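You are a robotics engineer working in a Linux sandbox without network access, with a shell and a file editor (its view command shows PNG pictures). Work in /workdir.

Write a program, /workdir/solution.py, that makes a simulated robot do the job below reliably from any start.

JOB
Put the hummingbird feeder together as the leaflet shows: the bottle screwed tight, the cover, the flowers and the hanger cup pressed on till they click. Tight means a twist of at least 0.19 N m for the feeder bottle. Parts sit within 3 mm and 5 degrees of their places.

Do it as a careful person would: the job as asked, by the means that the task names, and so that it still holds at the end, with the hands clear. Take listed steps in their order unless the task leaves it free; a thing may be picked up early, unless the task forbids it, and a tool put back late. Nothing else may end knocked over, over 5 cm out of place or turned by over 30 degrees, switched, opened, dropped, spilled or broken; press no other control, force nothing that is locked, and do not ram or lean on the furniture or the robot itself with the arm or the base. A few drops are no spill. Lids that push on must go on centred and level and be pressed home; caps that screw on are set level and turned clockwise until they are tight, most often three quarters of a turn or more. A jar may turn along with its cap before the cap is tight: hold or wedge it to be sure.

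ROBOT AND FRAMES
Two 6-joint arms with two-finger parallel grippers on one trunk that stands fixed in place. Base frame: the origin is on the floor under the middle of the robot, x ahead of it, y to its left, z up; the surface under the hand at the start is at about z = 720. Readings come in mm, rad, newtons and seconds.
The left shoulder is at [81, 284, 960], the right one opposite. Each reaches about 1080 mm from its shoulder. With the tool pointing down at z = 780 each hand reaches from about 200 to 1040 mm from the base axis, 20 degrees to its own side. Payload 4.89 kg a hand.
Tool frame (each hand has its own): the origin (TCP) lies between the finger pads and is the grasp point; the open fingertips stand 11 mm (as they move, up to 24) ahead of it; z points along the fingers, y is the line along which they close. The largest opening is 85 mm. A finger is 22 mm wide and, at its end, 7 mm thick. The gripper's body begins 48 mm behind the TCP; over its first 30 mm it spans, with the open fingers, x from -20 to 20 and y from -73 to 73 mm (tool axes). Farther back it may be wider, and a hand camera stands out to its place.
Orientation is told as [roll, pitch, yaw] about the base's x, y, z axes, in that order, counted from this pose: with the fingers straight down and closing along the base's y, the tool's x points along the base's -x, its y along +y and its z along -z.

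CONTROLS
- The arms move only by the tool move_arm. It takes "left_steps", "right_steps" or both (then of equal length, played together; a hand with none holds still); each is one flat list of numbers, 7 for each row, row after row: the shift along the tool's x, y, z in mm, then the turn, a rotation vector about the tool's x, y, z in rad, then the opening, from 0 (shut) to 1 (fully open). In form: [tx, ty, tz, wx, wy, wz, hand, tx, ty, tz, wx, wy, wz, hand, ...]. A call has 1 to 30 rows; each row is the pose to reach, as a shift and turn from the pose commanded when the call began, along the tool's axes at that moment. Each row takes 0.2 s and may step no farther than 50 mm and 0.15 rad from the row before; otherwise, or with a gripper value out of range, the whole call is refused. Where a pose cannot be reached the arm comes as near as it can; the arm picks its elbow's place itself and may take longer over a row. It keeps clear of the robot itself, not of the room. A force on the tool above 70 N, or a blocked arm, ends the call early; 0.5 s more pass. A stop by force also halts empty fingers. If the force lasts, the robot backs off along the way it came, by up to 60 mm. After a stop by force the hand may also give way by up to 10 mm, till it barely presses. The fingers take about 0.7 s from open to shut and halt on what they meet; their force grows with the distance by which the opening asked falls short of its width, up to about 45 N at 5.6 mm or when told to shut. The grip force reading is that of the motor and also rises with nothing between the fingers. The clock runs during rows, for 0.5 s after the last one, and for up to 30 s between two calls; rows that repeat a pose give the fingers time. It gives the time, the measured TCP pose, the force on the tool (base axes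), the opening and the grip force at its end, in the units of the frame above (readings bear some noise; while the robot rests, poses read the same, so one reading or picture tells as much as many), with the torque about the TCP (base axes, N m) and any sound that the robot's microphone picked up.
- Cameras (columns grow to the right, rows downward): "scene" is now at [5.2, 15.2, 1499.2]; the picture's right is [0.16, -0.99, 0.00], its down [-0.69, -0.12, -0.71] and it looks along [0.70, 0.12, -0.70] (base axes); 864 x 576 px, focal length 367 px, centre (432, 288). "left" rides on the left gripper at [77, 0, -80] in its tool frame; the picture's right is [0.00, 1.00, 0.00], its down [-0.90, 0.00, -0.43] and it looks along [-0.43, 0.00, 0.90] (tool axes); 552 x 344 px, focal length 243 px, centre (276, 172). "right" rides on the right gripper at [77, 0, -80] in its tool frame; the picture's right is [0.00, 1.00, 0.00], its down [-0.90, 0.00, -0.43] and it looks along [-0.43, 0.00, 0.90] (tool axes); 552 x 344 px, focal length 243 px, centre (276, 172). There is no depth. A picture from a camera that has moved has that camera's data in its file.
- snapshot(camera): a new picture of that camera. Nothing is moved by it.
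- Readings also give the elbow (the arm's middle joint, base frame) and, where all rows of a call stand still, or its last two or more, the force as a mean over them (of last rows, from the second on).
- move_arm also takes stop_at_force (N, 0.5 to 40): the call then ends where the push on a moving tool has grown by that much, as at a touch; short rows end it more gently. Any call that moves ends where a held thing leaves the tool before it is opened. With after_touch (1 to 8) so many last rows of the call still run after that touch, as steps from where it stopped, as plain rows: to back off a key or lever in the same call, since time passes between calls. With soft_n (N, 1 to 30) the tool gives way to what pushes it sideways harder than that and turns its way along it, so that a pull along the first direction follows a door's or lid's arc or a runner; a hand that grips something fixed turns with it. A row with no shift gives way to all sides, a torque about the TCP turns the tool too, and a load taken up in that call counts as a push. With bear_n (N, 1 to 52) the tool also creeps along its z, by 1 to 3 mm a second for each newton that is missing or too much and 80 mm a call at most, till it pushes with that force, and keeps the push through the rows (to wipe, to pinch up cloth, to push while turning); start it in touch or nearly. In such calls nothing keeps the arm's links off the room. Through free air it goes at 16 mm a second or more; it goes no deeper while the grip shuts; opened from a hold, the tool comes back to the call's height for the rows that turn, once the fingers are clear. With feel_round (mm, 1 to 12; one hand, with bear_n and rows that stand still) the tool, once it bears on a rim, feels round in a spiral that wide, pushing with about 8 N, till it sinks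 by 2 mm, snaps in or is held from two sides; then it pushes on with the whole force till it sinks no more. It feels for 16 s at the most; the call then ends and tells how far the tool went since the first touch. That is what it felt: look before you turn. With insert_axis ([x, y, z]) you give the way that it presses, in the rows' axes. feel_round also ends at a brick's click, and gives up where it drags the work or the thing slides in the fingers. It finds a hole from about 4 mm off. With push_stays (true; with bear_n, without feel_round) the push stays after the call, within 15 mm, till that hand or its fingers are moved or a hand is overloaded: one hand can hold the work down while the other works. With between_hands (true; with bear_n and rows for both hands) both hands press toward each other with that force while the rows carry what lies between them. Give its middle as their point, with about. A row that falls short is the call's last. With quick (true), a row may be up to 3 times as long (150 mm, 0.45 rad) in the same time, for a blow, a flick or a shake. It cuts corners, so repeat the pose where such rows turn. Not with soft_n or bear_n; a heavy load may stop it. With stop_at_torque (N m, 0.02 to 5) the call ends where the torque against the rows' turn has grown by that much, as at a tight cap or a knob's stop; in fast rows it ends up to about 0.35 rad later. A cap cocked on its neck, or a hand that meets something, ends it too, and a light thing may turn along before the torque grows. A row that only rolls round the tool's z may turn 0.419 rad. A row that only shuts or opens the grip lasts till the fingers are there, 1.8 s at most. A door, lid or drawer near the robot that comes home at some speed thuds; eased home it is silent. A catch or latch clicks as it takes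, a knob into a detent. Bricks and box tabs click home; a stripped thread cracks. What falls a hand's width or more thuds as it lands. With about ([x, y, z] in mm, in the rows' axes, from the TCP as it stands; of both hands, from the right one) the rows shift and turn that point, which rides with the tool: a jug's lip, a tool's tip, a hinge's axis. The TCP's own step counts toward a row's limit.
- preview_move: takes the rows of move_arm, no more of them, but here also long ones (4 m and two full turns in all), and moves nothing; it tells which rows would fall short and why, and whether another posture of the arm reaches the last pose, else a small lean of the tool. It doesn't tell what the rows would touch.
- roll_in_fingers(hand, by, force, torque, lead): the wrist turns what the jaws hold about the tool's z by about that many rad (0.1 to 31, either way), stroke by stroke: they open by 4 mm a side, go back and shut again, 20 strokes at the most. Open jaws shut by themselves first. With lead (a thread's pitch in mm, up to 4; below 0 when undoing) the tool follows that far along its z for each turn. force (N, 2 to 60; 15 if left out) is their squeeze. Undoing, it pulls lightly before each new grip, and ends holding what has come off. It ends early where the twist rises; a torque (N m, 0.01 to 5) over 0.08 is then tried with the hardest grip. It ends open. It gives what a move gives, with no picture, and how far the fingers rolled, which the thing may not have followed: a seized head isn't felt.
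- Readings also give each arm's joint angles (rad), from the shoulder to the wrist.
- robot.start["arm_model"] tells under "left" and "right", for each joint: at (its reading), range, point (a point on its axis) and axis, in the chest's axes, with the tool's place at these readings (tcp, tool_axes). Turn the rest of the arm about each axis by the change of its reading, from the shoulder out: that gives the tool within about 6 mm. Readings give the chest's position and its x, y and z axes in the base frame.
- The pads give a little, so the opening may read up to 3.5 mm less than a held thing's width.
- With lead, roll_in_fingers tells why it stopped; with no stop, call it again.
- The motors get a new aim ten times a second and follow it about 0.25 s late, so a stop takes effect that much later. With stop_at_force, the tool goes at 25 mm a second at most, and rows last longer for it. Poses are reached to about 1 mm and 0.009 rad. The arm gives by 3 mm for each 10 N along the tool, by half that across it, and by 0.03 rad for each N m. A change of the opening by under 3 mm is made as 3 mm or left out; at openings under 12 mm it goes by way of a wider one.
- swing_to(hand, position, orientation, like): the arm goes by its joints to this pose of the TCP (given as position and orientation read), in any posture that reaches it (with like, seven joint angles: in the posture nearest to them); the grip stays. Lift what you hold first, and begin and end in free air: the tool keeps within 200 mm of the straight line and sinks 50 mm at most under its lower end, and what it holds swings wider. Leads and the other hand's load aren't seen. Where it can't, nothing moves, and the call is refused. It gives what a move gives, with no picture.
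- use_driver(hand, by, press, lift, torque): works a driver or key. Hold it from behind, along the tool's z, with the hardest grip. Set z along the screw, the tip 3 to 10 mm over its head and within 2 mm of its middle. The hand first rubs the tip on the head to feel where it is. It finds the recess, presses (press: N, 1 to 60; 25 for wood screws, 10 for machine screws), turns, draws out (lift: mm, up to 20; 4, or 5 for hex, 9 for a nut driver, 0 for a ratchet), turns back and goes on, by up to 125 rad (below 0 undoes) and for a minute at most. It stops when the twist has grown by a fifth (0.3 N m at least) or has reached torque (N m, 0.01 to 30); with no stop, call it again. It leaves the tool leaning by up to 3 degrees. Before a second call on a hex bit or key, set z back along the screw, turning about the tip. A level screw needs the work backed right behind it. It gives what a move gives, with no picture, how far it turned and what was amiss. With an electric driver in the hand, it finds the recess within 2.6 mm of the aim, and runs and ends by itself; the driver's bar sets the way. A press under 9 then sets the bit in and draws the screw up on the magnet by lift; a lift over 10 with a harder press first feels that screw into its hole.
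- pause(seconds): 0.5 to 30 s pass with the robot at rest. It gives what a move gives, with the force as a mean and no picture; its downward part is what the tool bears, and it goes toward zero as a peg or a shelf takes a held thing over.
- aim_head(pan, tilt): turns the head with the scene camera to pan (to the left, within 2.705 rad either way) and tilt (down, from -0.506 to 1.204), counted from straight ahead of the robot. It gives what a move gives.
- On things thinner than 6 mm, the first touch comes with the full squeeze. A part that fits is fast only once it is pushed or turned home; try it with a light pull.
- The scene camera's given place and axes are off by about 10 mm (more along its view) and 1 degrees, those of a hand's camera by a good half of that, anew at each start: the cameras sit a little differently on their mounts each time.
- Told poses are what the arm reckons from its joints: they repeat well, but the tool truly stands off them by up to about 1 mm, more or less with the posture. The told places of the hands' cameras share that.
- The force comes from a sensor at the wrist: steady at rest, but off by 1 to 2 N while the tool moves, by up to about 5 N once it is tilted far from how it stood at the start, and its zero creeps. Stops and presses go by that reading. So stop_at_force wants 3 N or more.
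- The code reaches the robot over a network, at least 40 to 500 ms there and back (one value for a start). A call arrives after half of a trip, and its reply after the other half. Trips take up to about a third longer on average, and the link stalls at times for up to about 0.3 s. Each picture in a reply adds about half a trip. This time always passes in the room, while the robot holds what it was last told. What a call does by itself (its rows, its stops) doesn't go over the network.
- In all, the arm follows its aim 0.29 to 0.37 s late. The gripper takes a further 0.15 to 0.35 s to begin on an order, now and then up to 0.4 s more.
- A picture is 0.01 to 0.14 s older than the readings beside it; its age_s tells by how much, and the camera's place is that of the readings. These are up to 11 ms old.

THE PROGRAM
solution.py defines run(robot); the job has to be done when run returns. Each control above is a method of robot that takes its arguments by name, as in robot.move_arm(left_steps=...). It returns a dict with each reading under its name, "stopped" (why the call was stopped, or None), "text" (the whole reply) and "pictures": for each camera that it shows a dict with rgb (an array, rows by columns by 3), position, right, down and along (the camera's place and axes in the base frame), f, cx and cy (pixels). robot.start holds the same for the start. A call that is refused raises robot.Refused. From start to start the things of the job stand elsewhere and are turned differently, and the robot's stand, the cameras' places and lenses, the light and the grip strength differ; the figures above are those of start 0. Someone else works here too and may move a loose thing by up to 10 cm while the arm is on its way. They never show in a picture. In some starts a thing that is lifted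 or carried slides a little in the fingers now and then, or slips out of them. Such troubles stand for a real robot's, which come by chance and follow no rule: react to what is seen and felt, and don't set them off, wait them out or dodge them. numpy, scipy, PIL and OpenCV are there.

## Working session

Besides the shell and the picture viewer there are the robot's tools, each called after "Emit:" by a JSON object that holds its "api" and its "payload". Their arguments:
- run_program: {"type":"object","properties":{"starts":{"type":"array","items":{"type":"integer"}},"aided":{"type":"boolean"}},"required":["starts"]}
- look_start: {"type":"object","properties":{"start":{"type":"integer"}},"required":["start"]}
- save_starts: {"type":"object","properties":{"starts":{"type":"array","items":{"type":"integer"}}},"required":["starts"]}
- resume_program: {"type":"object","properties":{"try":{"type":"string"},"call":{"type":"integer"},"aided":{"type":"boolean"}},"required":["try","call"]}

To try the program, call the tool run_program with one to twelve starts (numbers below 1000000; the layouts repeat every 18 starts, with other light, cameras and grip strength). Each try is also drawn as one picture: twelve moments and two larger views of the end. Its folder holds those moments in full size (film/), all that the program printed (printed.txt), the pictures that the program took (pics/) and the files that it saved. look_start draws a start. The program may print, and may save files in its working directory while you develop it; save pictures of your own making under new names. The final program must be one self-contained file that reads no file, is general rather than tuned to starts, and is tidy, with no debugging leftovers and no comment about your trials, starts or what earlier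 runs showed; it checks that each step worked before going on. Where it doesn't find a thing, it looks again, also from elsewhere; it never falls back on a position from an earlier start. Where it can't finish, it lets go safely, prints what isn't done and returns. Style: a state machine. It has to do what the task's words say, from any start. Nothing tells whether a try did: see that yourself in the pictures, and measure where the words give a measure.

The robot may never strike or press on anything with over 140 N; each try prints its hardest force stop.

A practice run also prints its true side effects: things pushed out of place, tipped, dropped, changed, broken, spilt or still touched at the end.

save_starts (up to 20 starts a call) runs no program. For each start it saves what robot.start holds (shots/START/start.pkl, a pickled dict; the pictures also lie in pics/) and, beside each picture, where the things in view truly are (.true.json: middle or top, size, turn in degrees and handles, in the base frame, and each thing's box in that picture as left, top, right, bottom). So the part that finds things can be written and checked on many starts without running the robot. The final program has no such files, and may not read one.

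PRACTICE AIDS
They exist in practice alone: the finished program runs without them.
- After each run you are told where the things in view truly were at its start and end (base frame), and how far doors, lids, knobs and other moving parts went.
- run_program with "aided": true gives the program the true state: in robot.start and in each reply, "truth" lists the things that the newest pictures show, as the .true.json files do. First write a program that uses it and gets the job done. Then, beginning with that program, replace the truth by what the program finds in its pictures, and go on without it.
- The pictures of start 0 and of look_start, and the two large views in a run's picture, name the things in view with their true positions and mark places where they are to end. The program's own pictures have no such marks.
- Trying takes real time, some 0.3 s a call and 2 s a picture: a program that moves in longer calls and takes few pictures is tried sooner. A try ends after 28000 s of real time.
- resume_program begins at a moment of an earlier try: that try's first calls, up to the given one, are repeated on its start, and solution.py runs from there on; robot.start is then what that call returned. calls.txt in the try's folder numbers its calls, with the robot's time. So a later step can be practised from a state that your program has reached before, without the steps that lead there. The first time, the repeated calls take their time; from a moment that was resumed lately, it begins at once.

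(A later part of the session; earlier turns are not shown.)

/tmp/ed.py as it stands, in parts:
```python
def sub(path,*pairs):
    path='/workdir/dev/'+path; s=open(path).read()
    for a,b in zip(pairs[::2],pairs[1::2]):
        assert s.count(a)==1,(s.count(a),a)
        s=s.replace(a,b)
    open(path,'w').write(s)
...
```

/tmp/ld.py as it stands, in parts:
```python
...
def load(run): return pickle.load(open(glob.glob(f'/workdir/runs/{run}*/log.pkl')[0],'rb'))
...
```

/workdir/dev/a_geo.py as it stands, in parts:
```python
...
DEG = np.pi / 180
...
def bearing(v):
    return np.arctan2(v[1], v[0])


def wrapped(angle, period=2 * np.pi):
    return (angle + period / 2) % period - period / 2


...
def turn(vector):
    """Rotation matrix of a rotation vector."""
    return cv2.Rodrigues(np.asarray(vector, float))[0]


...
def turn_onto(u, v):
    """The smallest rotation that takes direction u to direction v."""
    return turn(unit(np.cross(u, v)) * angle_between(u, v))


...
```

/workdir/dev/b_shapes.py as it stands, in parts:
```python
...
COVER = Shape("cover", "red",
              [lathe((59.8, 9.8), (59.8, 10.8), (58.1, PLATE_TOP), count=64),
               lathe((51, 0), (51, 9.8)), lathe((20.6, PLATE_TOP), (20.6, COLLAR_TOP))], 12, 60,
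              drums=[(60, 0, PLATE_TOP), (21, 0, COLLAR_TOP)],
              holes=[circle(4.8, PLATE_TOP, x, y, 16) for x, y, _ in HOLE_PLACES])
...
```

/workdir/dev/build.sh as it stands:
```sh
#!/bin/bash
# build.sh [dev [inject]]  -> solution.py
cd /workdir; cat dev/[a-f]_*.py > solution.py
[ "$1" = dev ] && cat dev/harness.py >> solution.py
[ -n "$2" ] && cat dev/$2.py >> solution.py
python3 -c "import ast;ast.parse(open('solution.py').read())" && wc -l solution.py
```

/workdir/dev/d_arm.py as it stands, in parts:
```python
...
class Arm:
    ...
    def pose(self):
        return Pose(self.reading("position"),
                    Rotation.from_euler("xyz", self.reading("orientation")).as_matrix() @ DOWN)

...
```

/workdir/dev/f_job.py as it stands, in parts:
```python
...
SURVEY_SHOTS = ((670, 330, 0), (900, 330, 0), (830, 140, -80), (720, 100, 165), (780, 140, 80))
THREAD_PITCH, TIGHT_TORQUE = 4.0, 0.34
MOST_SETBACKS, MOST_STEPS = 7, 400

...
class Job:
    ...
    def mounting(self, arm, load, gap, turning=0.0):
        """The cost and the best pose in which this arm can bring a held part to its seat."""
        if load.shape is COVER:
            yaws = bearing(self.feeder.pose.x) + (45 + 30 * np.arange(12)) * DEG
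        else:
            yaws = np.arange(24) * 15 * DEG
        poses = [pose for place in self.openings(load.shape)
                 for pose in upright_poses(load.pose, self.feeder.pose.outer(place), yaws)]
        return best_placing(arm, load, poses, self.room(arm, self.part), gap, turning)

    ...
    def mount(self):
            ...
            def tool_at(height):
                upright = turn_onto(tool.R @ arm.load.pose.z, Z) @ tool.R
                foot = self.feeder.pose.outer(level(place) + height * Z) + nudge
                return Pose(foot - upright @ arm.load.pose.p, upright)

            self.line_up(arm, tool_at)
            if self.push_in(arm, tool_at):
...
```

View /tmp/o.png

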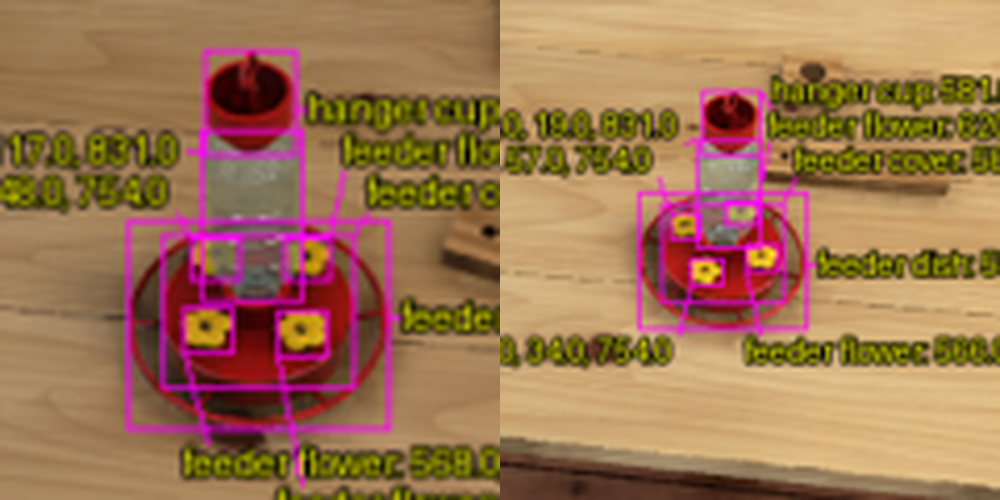

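```bash
cd /workdir && cat /tmp/ed.py; python3 - <<'E'
exec(open('/tmp/ed.py').read())
sub('f_job.py','''                upright = turn_onto(tool.R @ arm.load.pose.z, Z) @ tool.R
''','''                upright = turn_onto(tool.R @ arm.load.pose.z, Z) @ tool.R
                if shape is COVER:
                    twist = bearing(self.feeder.pose.x) + HOLE_TO_SPOKE - bearing(upright @ arm.load.pose.x)
                    upright = turn(wrapped(twist, PATTERN_PERIOD) * Z) @ upright
''',
'''            yaws = bearing(self.feeder.pose.x) + (45 + 30 * np.arange(12)) * DEG
''','''            yaws = bearing(self.feeder.pose.x) + HOLE_TO_SPOKE + PATTERN_PERIOD * np.arange(12)
''',
'''THREAD_PITCH, TIGHT_TORQUE = 4.0, 0.34
''','''HOLE_TO_SPOKE, PATTERN_PERIOD = 45 * DEG, 30 * DEG      # the cover's turn on the dish, as the leaflet draws it
THREAD_PITCH, TIGHT_TORQUE = 4.0, 0.34
''')
E
dev/build.sh dev; cat dev/a_geo.py dev/b_shapes.py
```

```text
def sub(path,*pairs):
    path='/workdir/dev/'+path; s=open(path).read()
    for a,b in zip(pairs[::2],pairs[1::2]):
        assert s.count(a)==1,(s.count(a),a)
        s=s.replace(a,b)
    open(path,'w').write(s)
def between(path,a,b,new):
    path='/workdir/dev/'+path; s=open(path).read(); i=s.index(a); j=s.index(b,i+1) if b else len(s)
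    open(path,'w').write(s[:i]+new+s[j:])
2085 solution.py
"""Puts the hummingbird feeder together: cover, four flowers, bottle, hanger cup.

The program is a state machine (class Job). Parts are found by fitting their outlines to the
pictures of the hand cameras, whose mounts are calibrated at the start. Every grasp and every
move is chosen among candidates that the arm reaches with room to spare. Units: mm, rad, N.
"""
from dataclasses import dataclass, field, replace
from functools import lru_cache, reduce
from itertools import combinations, product

import cv2
import numpy as np
from scipy.optimize import least_squares
from scipy.spatial.transform import Rotation

# ------------------------------------------------------------------------------------ geometry

X, Y, Z = np.eye(3)
DEG = np.pi / 180
TABLE = 720.0
TABLE_AREA = ((400.0, 1220.0), (-470.0, 740.0))
DOWN = np.diag([-1.0, 1.0, -1.0])


def length(v):
    return np.sqrt(np.einsum("...i,...i", v, v))


def unit(v):
    return v / (length(v)[..., None] + 1e-12)


def level(v):
    return v * (1.0, 1.0, 0.0)


def heading(angle):
    return np.array([np.cos(angle), np.sin(angle), 0.0])


def bearing(v):
    return np.arctan2(v[1], v[0])


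def wrapped(angle, period=2 * np.pi):
    return (angle + period / 2) % period - period / 2


def angle_between(u, v):
    return np.arctan2(length(np.cross(u, v)), u @ v)


def turn(vector):
    """Rotation matrix of a rotation vector."""
    return cv2.Rodrigues(np.asarray(vector, float))[0]


def turn_vector(matrix):
    return Rotation.from_matrix(matrix).as_rotvec()


def turn_onto(u, v):
    """The smallest rotation that takes direction u to direction v."""
    return turn(unit(np.cross(u, v)) * angle_between(u, v))


def axes_from(z, x):
    """Axes with this z, and with x as near to the given one as can be."""
    z = unit(z)
    x = unit(x - z * (x @ z))
    return np.stack([x, np.cross(z, x), z], axis=1)


class Pose:
    """A place p with axes R."""

    def __init__(self, p=(0.0, 0.0, 0.0), R=np.eye(3)):
        self.p, self.R = np.array(p, float), R
        self.x, self.y, self.z = R.T

    def __matmul__(self, other):
        return Pose(self.outer(other.p), self.R @ other.R)

    def inverse(self):
        return Pose(-self.p @ self.R, self.R.T)

    def outer(self, points):
        return points @ self.R.T + self.p

    def inner(self, points):
        return (points - self.p) @ self.R

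    def shifted(self, by):
        return Pose(self.p + by, self.R)

    def turned(self, matrix, about):
        return Pose(about + matrix @ (self.p - about), matrix @ self.R)

    def angle_to(self, other):
        return np.arccos(np.clip((np.sum(self.R * other.R) - 1) / 2, -1, 1))

    def toward(self, other, share):
        return Pose(self.p + share * (other.p - self.p),
                    self.R @ turn(share * turn_vector(self.R.T @ other.R)))


# -------------------------------------------------------------------------------------- shapes

def circle(radius, z, x=0.0, y=0.0, count=48):
    a = np.arange(count) * 2 * np.pi / count
    return np.stack([x + radius * np.cos(a), y + radius * np.sin(a), np.full(count, z)], axis=1)


def lathe(*profile, **where):
    """Convex solid of revolution through (radius, z) pairs."""
    return np.vstack([circle(r, z, **where) for r, z in profile])


def corners(xs, ys, zs):
    return np.array(list(product(xs, ys, zs)), float)


@dataclass(eq=False)
class Shape:
    """A kind of thing, in its own axes: z is its axis, and z = 0 its foot."""
    name: str
    tint: str                                   # which colour map shows it
    solids: list                                # convex point sets that give its outline
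    middle: float                               # z of the point that it is located by
    radius: float                               # half its width
    drums: list = field(default_factory=list)   # (radius, z0, z1): the room it takes
    boxes: list = field(default_factory=list)   # (pose, half sizes): the room it takes
    tilts: tuple = (0,)                         # degrees: the tilts at which it rests on the table,
    yaws: tuple = tuple(range(0, 360, 15))      # where its axis may point when it lies,
    spins: tuple = (0,)                         # and the turns about its axis that look different
    holes: list = field(default_factory=list)   # rims of dark holes
    rings: list = field(default_factory=list)   # thin parts whose outer edge shows from near by
    flowers: list = field(default_factory=list)     # poses of flowers that sit on it
    count: int = 1


HOLE_PLACES = [41.0 * heading(a) for a in np.arange(4) * 90 * DEG]
PLATE_TOP, COLLAR_TOP, BOTTLE_TOP = 12.6, 33.0, 160.0
COVER_SEAT, FLOWER_SEAT, BOTTLE_START, BOTTLE_SEAT, CUP_SEAT = 19.3, 22.0, 43.0, 31.0, 181.0
RING_RADIUS, RING_Z = 79.8, 18.5

DISH = Shape("dish", "red", [lathe((55, 0), (57.3, 3.5), (58.2, 26), count=64)], 13, 57,
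             drums=[(58, 0, 26), (83, 15, 21)],
             rings=[lathe(*((RING_RADIUS + 2.4 * np.cos(a), RING_Z + 2.4 * np.sin(a)) for a in (-1, -0.5, 0, 0.5, 1)),
                          count=64)])
COVER = Shape("cover", "red",
              [lathe((59.8, 9.8), (59.8, 10.8), (58.1, PLATE_TOP), count=64),
               lathe((51, 0), (51, 9.8)), lathe((20.6, PLATE_TOP), (20.6, COLLAR_TOP))], 12, 60,
              drums=[(60, 0, PLATE_TOP), (21, 0, COLLAR_TOP)],
              holes=[circle(4.8, PLATE_TOP, x, y, 16) for x, y, _ in HOLE_PLACES])
FLOWER = Shape("flower", "yellow",
               [lathe((6.7, 21.7), (6.9, 22.8), (6.7, 24), x=x, y=y, count=20)
                for x, y, _ in (8.7 * heading(a) for a in np.arange(5) * 72 * DEG)]
               + [lathe((8.05, 10.3), (8.05, 22), count=20), lathe((1.3, 0.2), (4.15, 3), (4.15, 11), count=16)],
               22.6, 15,
               drums=[(15.2, 21.3, 24), (8, 10, 22), (4, 0, 10)],
               tilts=(0, 62.5, 180), spins=(0, 18, 36, 54), count=4)
BOTTLE = Shape("bottle", "clear",
               [lathe((13.6, 0.3), (13.6, 27)), lathe((13.6, 26), (27.9, 46.7), (27.9, 135.5), (20, 147.8)),
                lathe((9, 146), (9, BOTTLE_TOP), count=24)], 80, 28,
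               drums=[(28, 38, 148), (20, 25, 38), (13.5, 0, 25), (9, 148, BOTTLE_TOP)],
               tilts=(90,))
CUP = Shape("cup", "red", [lathe((13.8, 0), (13.8, 15)), lathe((13.8, 11.5), (23.8, 15), (23.8, 34))], 24.5, 24,
            drums=[(24, 14.5, 34), (14, 0, 14.5), (11, 34, 51), (4, 51, 59)], tilts=(92, 0, 56, 128))
RACK = Shape("flower block", "dark", [corners((-100, 100), (-25, 25), (0, 18))], 18, 100,
             boxes=[(Pose(9 * Z), (100, 25, 9))],
             holes=[circle(5, 18, x, 0, 16) for x in (-75, -25, 25, 75)])
BLOCK = Shape("bottle block", "dark", [corners((-35, 35), (-35, 35), (0, 24))], 24, 35,
              boxes=[(Pose(12 * Z), (35, 35, 12))], holes=[circle(15, 24, count=32)])
LEAFLET = Shape("leaflet", "white", [corners([0], np.linspace(-210, 210, 8), np.linspace(0, 306, 8))], 153, 120,
                boxes=[(Pose((90, 0, 123)), (90, 210, 183))], tilts=(30,),
                yaws=tuple(np.arange(-45, 46, 7.5)))
OPEN_PADS = Shape("open pads", "black",
                  [np.vstack([corners((-11, 11), ys, [-27])]
                             + [corners(np.array([-1, 1]) * (5.2 + 5.8 * np.cos(a)), ys, [5.4 + 5.8 * np.sin(a)])
                                for a in np.arange(4) * 30 * DEG]) for ys in ((-49.4, -42.9), (42.9, 49.4))], 0, 50)
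LOOSE = (COVER, CUP, BOTTLE, FLOWER, RACK, BLOCK)


@dataclass(eq=False)
class Thing:
    shape: Shape
    pose: Pose
    score: float = 0.0
    propped: bool = False       # it rests on something other than the bare table

    @property
    def middle(self):
        return self.pose.p + self.shape.middle * self.pose.z

    @property
    def tilt(self):
        return angle_between(self.pose.z, Z)

    def distance(self, points):
        """How far each point lies outside the thing (below zero: inside)."""
        own = self.pose.inner(points)
        radial = np.hypot(own[:, 0], own[:, 1])
        excess = [np.stack([radial - r, np.abs(own[:, 2] - (z0 + z1) / 2) - (z1 - z0) / 2], axis=1)
                  for r, z0, z1 in self.shape.drums]
        excess += [np.abs(pose.inner(own)) - half for pose, half in self.shape.boxes]
        return np.min([length(np.maximum(e, 0)) + np.minimum(e.max(axis=1), 0) for e in excess], axis=0)


def feeder_shape(mounted):
    """The dish with the cover and the flowers that are on it."""
    if not mounted:
        return DISH
    flowers = [thing.pose for thing in mounted if thing.shape is FLOWER]
    return replace(DISH, solids=DISH.solids + [solid + COVER_SEAT * Z for solid in COVER.solids[::2]],
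                   holes=[rim + COVER_SEAT * Z for rim, place in zip(COVER.holes, HOLE_PLACES)
                          if all(length(level(flower.p) - place) > 10 for flower in flowers)], flowers=flowers)


def on_table(shape, place, R):
    """The pose of a thing with these axes that touches the table, its middle over this place."""
    lowest = min([(solid @ R[2]).min() for solid in shape.solids]
                 + [z * R[2, 2] - r * np.hypot(*R[2, :2]) for r, *ends in shape.drums for z in ends])
    return Pose(level(place - shape.middle * R[:, 2]) + (TABLE - lowest) * Z, R)


def resting(shape, place, tilt=0.0, yaw=0.0, spin=0.0):
    """The same, with the axes given in degrees."""
    return on_table(shape, place, turn(yaw * DEG * Z) @ turn(tilt * DEG * Y) @ turn(spin * DEG * Z))


def fingertip(gap):
    """How far the fingertips stand ahead of the TCP."""
    return 24.1 - 13.6 * (max(gap - 8.0, 0.0) / 77) ** 2.15


def finger_solids(gap):
    """Pads and links of both fingers, in the tool's axes."""
    tip, half = fingertip(gap), gap / 2
    solids = []
    for side in (-1, 1):
        pad = corners((-11, 11), (half, half + 7), (tip - 38, tip))
        back = np.vstack([corners((-8, 8), (half + 7, half + 9), (tip - 6,)),
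                          corners((-14, 14), (half + 1, half + 20), (tip - 44,))])
        link = np.vstack([corners((-20, 20), (half - 1, half + 28), (tip - 42,)),
                          corners((-20, 20), (8, 30 + gap / 2), (-62,))])
        solids += [solid * (1, side, 1) for solid in (pad, back, link)]
    return solids
```

```bash
cd /workdir && cat dev/e_plan.py; sed -n 205,272p dev/c_vision.py
```

```text
# ------------------------------------------------------------------------------------ planning

CARRY_FLOOR = TABLE + 64        # nothing that lies on the table stands this high
WORK_PLACE = np.array([660.0, 60.0, TABLE])
OUT_OF_REACH = -999.0
BACK_WALL, SIDE_LIMITS = 1230.0, (-760.0, 800.0)
# For lying parts: the slant between tool and axis in degrees, and grips as (z on the axis, width, bites).
LYING_GRIPS = {BOTTLE: (45, [(z, 55, (19, 11)) for z in (112, 128, 90, 65)] + [(13, 27, (9, 4))]),
               CUP: (46, [(24.5, 48, (15, 9))]),
               FLOWER: (27, [(22.6, 30, (6,))])}


class Room:
    """What an arm has to keep clear of."""

    def __init__(self, things, balls):
        self.things, self.balls = things, balls

    def clearance(self, balls):
        centres, radii = balls[:, :3], balls[:, 3]
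        low, high = (centres - radii[:, None]).min(axis=0), (centres + radii[:, None]).max(axis=0)
        if high[0] > BACK_WALL or low[1] < SIDE_LIMITS[0] or high[1] > SIDE_LIMITS[1]:
            return OUT_OF_REACH
        gaps = [40.0, 3 * (low[2] - TABLE)]
        for thing in self.things:
            near = length(centres - thing.middle) - radii < 40 + 1.5 * max(thing.shape.radius, 1.6 * thing.shape.middle)
            if near.any():
                margin = 6 if thing.shape is LEAFLET else 0
                gaps.append((thing.distance(centres[near]) - radii[near]).min() - margin)
        apart = length(centres[:, None] - self.balls[None, :, :3]) - radii[:, None] - self.balls[None, :, 3]
        return min(*gaps, apart.min(initial=99.0) - 10)

    def along(self, arm, poses, gap, load=None):
        """The least clearance at these poses; far below zero if one is out of reach."""
        postures = [arm.solve(pose) for pose in poses]
        if any(joints is None for joints in postures):
            return OUT_OF_REACH
        return min(self.clearance(arm.balls(joints, gap, load)) for joints in postures)


def raised(arm, pose, z):
    """The pose lifted to this height, and drawn in as far as the arm's reach asks."""
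    pose = pose.shifted(max(0.0, z - pose.p[2]) * Z)
    inward = unit(level(arm.base - pose.p))
    return next((near for near in (pose.shifted(d * inward) for d in range(0, 200, 10))
                 if arm.solve(near) is not None), pose)


def swing(arm, start, goal, straight):
    """From one pose to another, the tool turning as it does when the joints move evenly."""
    ends = [arm.joints if arm.solve(start) is None else arm.solve(start), arm.solve(goal)]
    if ends[1] is None:
        return None
    count = int(max(length(goal.p - start.p) / 40, np.abs(ends[1] - ends[0])[3:].max() / 0.13)) + 1
    while True:
        shares = np.arange(1, count + 1) / count
        path = [arm.chain(ends[0] + share * (ends[1] - ends[0]))[0] for share in shares]
        if straight:
            path = [Pose(start.p + share * (goal.p - start.p), pose.R) for share, pose in zip(shares, path)]
        if all(length(b.p - a.p) < 45 and a.angle_to(b) < 0.135 for a, b in zip([start] + path, path)):
            return path
        count += 1 + count // 8


def route(arm, start, goal, room):
    """The lowest path that stays clear: up, across and down. None if there is none."""
    gap = max(arm.gap, arm.opening)
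    at_ends = [room.along(arm, [pose], gap, arm.load) for pose in (start, goal)]
    far = length(level(goal.p - start.p)) > 25 or start.angle_to(goal) > 0.3
    for rise, straight in product((0, 20, 45, 75, 110, 160, 220, 300), (True, False)):
        height = (min if rise == 0 else max)(start.p[2], goal.p[2]) + max(rise - 20, 0)
        up, down = raised(arm, start, height), raised(arm, goal, height)
        across = swing(arm, up, down, straight)
        if across is None or room.along(arm, across, gap, arm.load) < (18 if far else np.clip(min(at_ends) - 3, -5, 18)):
            continue
        lowest = min((balls[:, 2] - balls[:, 3]).min()
                     for balls in (arm.balls(arm.solve(pose), gap, arm.load) for pose in across))
        legs = [line(start, up, 20), line(down, goal, 20)]
        if (lowest > CARRY_FLOOR or not far) and all(
                room.along(arm, leg, gap, arm.load) > min(10, end - 3) for leg, end in zip(legs, at_ends)):
            return line(start, up) + [up] + across + [down] + line(down, goal)
    return None


def way(arm, goal, room):
    """A route from where the arm is, with a detour to one side if need be."""
    start = arm.pose
    if goal is None or arm.solve(goal) is None:
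        raise Setback(f"the {arm.name} arm can't get there")
    path = route(arm, start, goal, room)
    for end, aside in product((start, goal), (130 * arm.side * Y, -130 * X, -130 * arm.side * Y)):
        via = end.shifted(aside + 30 * Z)
        if path is None and room.along(arm, [via], max(arm.gap, arm.opening), arm.load) > 20:
            legs = route(arm, start, via, room), route(arm, via, goal, room)
            path = legs[0] + legs[1] if all(legs) else None
    if path is None:
        raise Setback(f"no clear way for the {arm.name} arm")
    return path


def viewpoint(arm, target, distance, room, roll=0.0, side=0.0, leans=(0, 10, 20, 30, 40, 50)):
    """A pose from which the hand camera sees the target above the fingers, or None."""
    outward = bearing(target - arm.base) + side
    for lean, aside in product(leans, (0, 30, -30, 60, -60)):
        R = turn((outward + aside * DEG) * Z) @ turn(-lean * DEG * Y) @ turn(roll * Z) @ DOWN
        pose = Pose(target - R @ arm.mount.outer(distance * unit(np.array([0, -0.17, 1.0]))), R)
        if room.along(arm, [pose], max(arm.gap, arm.opening), arm.load) > 25:
            return pose
    return None


@dataclass
class Grasp:
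    pose: Pose
    width: float
    opening: float
    cost: float
    direct: bool        # the part can be fitted from this grasp, without laying it down anew

    @property
    def standoff(self):
        away = Z - self.pose.z
        return self.pose.shifted(away * 78 / away[2])

    def spans(self, gap):
        """Whether fingers that have shut to this gap hold what they were meant to."""
        return gap > SHUT_GAP and abs(gap - self.width) < min(8, 0.6 * self.width + 1)


def pinch(point, closing, approach, lean, width, bite):
    """The tool's pose with its fingertips so far past the point, leaning about the closing line."""
    z = turn(lean * DEG * closing) @ approach
    return Pose(point - (fingertip(width) - bite) * z, axes_from(z, np.cross(closing, z)))


def standing_grasps(thing):
    shape, foot = thing.shape, thing.pose.p
    for k in range(24):
        closing = heading(k * 15 * DEG + (bearing(thing.pose.x) if shape is DISH else 0))
        for lean in (0, 10, -10, 20, -20, 30, -30, 40, -40, 50, -50):
            sine, cosine, cost = abs(np.sin(lean * DEG)), np.cos(lean * DEG), abs(lean) / 3
            if shape is DISH and k % 4 == 2 and abs(lean) <= 40:
                for side in (-1, 1):
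                    point = foot + side * 56 * closing + 22 * Z
                    yield Grasp(pinch(point, closing, -Z, lean, 3.6, 8.5), 3.6, 19, cost, True)
            elif shape is COVER and abs(lean) <= 40:
                point = foot + (PLATE_TOP + 2 + 10 * cosine + 11 * sine) * thing.pose.z
                yield Grasp(pinch(point, closing, -Z, lean, 41, 10), 41, 62, cost, True)
            elif shape is CUP:
                yield Grasp(pinch(thing.middle, closing, -Z, lean, 48, 12), 48, 68, cost, True)
            elif shape is BOTTLE and abs(lean) == 40:
                pose = pinch(foot + 112 * thing.pose.z, closing, -Z, lean, 55, 19)
                yield Grasp(pose, 55, 72, 0, pose.x[2] < 0)
            elif shape is FLOWER and thing.pose.z[2] > 0:
                pose = pinch(thing.middle, closing, -Z, lean, 30, min(8.5, (10.3 - 9 * sine) / cosine))
                yield Grasp(pose.shifted(2 * np.sign(pose.x[2].round(3)) * pose.x), 30, 46, cost, abs(lean) < 50)


def lying_grasps(thing):
    """Grasps across the axis. The first grip is direct where the tool slants from the top, its camera below."""
    shape, axis = thing.shape, thing.pose.z
    slant, grips = LYING_GRIPS[shape]
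    across, best_lean = unit(np.cross(Z, axis)), thing.tilt / DEG - slant
    leans = [lean for lean in (best_lean + 7, best_lean, best_lean - 7, 15, 0, -20, -35) if abs(lean) < 60]
    for (place, width, bites), roll, lean, side in product(grips, range(-50, 51, 10), leans, (1, -1)):
        rolled = turn(roll * DEG * axis)
        for bite in bites:
            pose = pinch(thing.pose.p + place * axis, side * rolled @ across, -rolled @ Z, side * lean, width, bite)
            direct = abs(lean - best_lean) < 8 and place == grips[0][0] and pose.x @ axis < 0
            cost = abs(lean - best_lean) / 2 if direct else abs(lean) / 8 + abs(place - shape.middle) / 10
            yield Grasp(pose, width, width + 16, cost + abs(roll) / 3 + (bites[0] - bite) / 2, direct)
    if shape is FLOWER:
        for roll, side in product(range(-40, 41, 20), (1, -1)):
            outward = turn(roll * DEG * axis) @ np.cross(axis, across)
            pose = pinch(thing.middle + 9.5 * outward, side * axis, -outward, 0, 2.7, 0)
            yield Grasp(pose, 2.7, 14, 10 + abs(roll) / 5, False)


def shank_grasps(thing):
    """Grasps of a head-down flower by its body or its stem, with the corners of the pads."""
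    axis = thing.pose.z
    for roll, slant, side in product(np.arange(24) * 15 * DEG, np.array([40, 55, 70, 85]) * DEG, (1, -1)):
        radial = thing.pose.R @ heading(roll)
        approach, closing = np.cos(slant) * axis + np.sin(slant) * radial, side * np.cross(axis, radial)
        for place, width, bite in ((14.5, 16, 4), (4.5, 8, 3)) if approach[2] < -0.5 else ():
            point = thing.pose.p + place * axis - (10.5 - bite) * np.cross(approach, side * closing)
            cost = angle_between(approach, -Z) / DEG / 4 + 16 - width
            yield Grasp(pinch(point, closing, approach, 0, width, bite), width, width + 13, cost, False)


def grasps_of(thing):
    lying = thing.shape in LYING_GRIPS and 0.3 < thing.tilt < 2.8
    yield from lying_grasps(thing) if lying else standing_grasps(thing)
    if thing.shape is FLOWER and thing.tilt > 1.5:
        yield from shank_grasps(thing)


def best_grasp(arm, thing, room, follow_up, turning=0.0):
    """The cheapest grasp that the arm can make, or None. follow_up(grasp) is the cost of what comes after."""
    candidates = []
    for grasp in grasps_of(thing):
        joints = arm.solve(grasp.pose)
        if joints is not None:
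            grasp.cost += arm.strain(joints) + 25 * (not grasp.direct) + turning * arm.pose.angle_to(grasp.pose)
            candidates.append(grasp)
    best, tries, least = None, 0, 1.0 if thing.propped else 2.5
    for grasp in sorted(candidates, key=lambda grasp: grasp.cost):
        limit = best.cost if best else np.inf
        if grasp.cost > limit - 2 or (best and tries > (12 if best.direct else 30)):
            break
        clear = room.along(arm, [grasp.pose], grasp.opening)
        if clear > least:
            clear = min(clear, room.along(arm, [grasp.pose], grasp.width),
                        room.along(arm, [grasp.pose.toward(grasp.standoff, k) for k in (0.2, 0.5, 1)], grasp.opening))
        if clear > least and grasp.cost + 60 / clear < limit:
            tries += 1
            grasp.cost += 60 / clear + follow_up(grasp)
            if grasp.cost < limit:
                best = grasp
    return best


def upright_poses(pose, foot, yaws):
    """A thing stood upright on this point by the shortest turn, then turned about its axis."""
    R = turn_onto(pose.z, Z) @ pose.R
    return [Pose(foot, turn((yaw - bearing(R[:, 0])) * Z) @ R) for yaw in yaws]


def lying_poses(arm, load, place):
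    """Poses in which a held thing can be left at this place, handy for the next grasp."""
    shape, axis = load.shape, load.pose.z
    tilts = {BOTTLE: (90,), CUP: (90,), FLOWER: (62, 90)}.get(shape, (0,))
    if shape is FLOWER and axis[2] < -0.93:
        tilts = (0,)
    poses = []
    for tilt, aside, drop in product(np.array(tilts) * DEG, np.arange(-75, 76, 25) * DEG, (0, 3, 6)):
        up = np.cos(tilt) * axis + np.sin(tilt) * unit(axis * axis[2] - Z)
        R = turn_onto(up, Z) @ load.pose.R
        R = turn((bearing(arm.base - place) + aside - bearing(R[:, 2] if tilt else R[:, 0])) * Z) @ R
        poses.append(on_table(shape, place, R).shifted(drop * Z))
    return poses


def best_placing(arm, load, poses, room, gap, turning=0.0):
    """The cost and the best of these poses of a held thing; an endless cost if none will do."""
    best, options = (np.inf, None), []
    for pose in poses:
        tool = pose @ load.pose.inverse()
        joints = arm.solve(tool)
        if joints is not None and tool.z[2] < -0.5 and arm.solve(tool.shifted(45 * Z)) is not None:
            options.append((arm.strain(joints) + turning * arm.pose.angle_to(tool) + pose.p[2] - poses[0].p[2],
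                            joints, pose))
    for cost, joints, pose in sorted(options, key=lambda option: option[0]):
        if cost < best[0] - 0.2:
            clear = room.clearance(arm.balls(joints, gap))
            if clear > 0.7 and cost + 12 / clear < best[0]:
                best = cost + 12 / clear, pose
    return best


def place_worth(places, things, near, radius):
    """How good places are for something of this radius: roomy, near, and well within reach. -inf if taken."""
    room = np.min([thing.distance(places + 15 * Z) for thing in things] + [np.full(len(places), 999.0)], axis=0) - radius
    worth = np.minimum(room, 35) - 0.15 * length(places - near) - 0.5 * np.maximum(places[:, 0] - 740, 0)
    return np.where(room > 8, worth, -np.inf)


def free_places(things, near, radius):
    """Places on the table round which this radius is free, the best first."""
    places = corners(np.arange(540, 821, 20), np.arange(-260, 461, 20), [TABLE])
    worth = place_worth(places, things, near, radius)
    return [places[k] for k in np.argsort(-worth) if worth[k] > -np.inf]


def is_good_place(place, things):
    """Whether the dish stands about as well where it is as it would anywhere else."""
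    best = free_places(things, WORK_PLACE, 90)[:1]
    worth = place_worth(np.array([place] + best), things, WORK_PLACE, 90)
    return worth[0] >= worth[-1] - 10
    """For each pose: how well its silhouette covers a patch of the tint, at the best shift near by."""
    middle = poses[0].p + shape.middle * poses[0].z
    centre, scale = view.project(middle), view.scale_at(middle)
    zoom = 9.0 / (shape.radius * scale)
    extent = max(np.abs(view.project(pose.outer(solid)) - centre).max()
                 for pose in poses for solid in shape.solids)
    half, play = int(min(extent * zoom, 70)) + 5, int(slack * scale * zoom)
    to_window = np.hstack([zoom * np.eye(2), (half + play - zoom * centre)[:, None]])
    mask, known = (cv2.warpAffine(cv2.GaussianBlur(image, (0, 0), max(0.4 / zoom, 0.3)), to_window,
                                  (2 * (half + play) + 1,) * 2)
                   for image in (view.mask(shape.tint), 1 - view.hidden))
    results = []
    for pose in poses:
        fine = np.zeros((4 * (2 * half + 1),) * 2, np.float32)
        for solid in shape.solids:
            paint(fine, ((view.project(pose.outer(solid)) - centre) * zoom + half) * 4 + 1.5)
        body = cv2.resize(fine, (2 * half + 1,) * 2, interpolation=cv2.INTER_AREA)
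        around = cv2.dilate(body, cv2.getStructuringElement(cv2.MORPH_ELLIPSE, (9, 9))) - body
        common, stray, area = (cv2.matchTemplate(image, kernel, cv2.TM_CCORR)
                               for image, kernel in ((mask, body), (mask, around), (known, body)))
        share = common / (np.maximum(area, 0.75 * body.sum()) + stray + 1e-6)
        row, column = np.unravel_index(np.argmax(share), share.shape)
        own = pose.p + shape.middle * pose.z
        moved = view.point_at(view.project(own) + (np.array([column, row]) - play) / zoom, own[2])
        results.append((float(share[row, column]), pose.shifted(moved - own)))
    return results


def top_view(view, image, z, step, area):
    """An image as seen from straight above on the plane at this height, and its pixels' places."""
    xs, ys = (np.arange(low, high, step) for low, high in area)
    places = np.stack([*np.meshgrid(xs, ys, indexing="ij"), np.full((len(xs), len(ys)), z)], axis=-1)
    pixels = view.project(places)
    return sample(image, pixels), view.shows(pixels, 0), places


def peaks(response, least, spacing, most):
    highest = cv2.dilate(response, np.ones((spacing, spacing)))
    found = np.argwhere((response == highest) & (response > least))
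    chosen = []
    for index in found[np.argsort(-response[tuple(found.T)])]:
        if all(np.abs(index - other).max() > spacing / 2 for other in chosen):
            chosen.append(tuple(index))
        if len(chosen) == most:
            break
    return chosen


def table_freedom(shape, pose, slack=20.0):
    lying = abs(pose.z[2]) < 0.98
    turns = [0.4 * Z] * bool(lying or shape.holes or shape.flowers) + [0.4 * pose.z] * (shape is FLOWER)
    return freedom([slack * X, slack * Y], turns)


def with_hole_yaw(view, shape, pose):
    """The pose turned, by as little as will do, till holes fall on dark spots and flowers on yellow ones."""
    yaws = np.arange(-180, 180) * DEG if shape.flowers else np.arange(-45, 45) * DEG
    turns = np.array([pose.R @ turn(yaw * Z) for yaw in yaws])
    evidence = -0.1 * np.abs(yaws)
    for rim in shape.holes:
        pixels = view.project(pose.p + (rim + rim.mean(axis=0)) / 2 @ turns.transpose(0, 2, 1))
        dark = sample(view.maps["hole"], pixels)
        evidence += np.mean(np.clip(dark - np.median(dark), 0, 0.8) * view.shows(pixels), axis=1)
    for flower in shape.flowers:
        pixels = view.project(pose.p + flower.outer(circle(10, 23, count=16)) @ turns.transpose(0, 2, 1))
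        evidence += np.mean(sample(view.mask("yellow"), pixels), axis=1)
    return Pose(pose.p, turns[np.argmax(evidence)])
```

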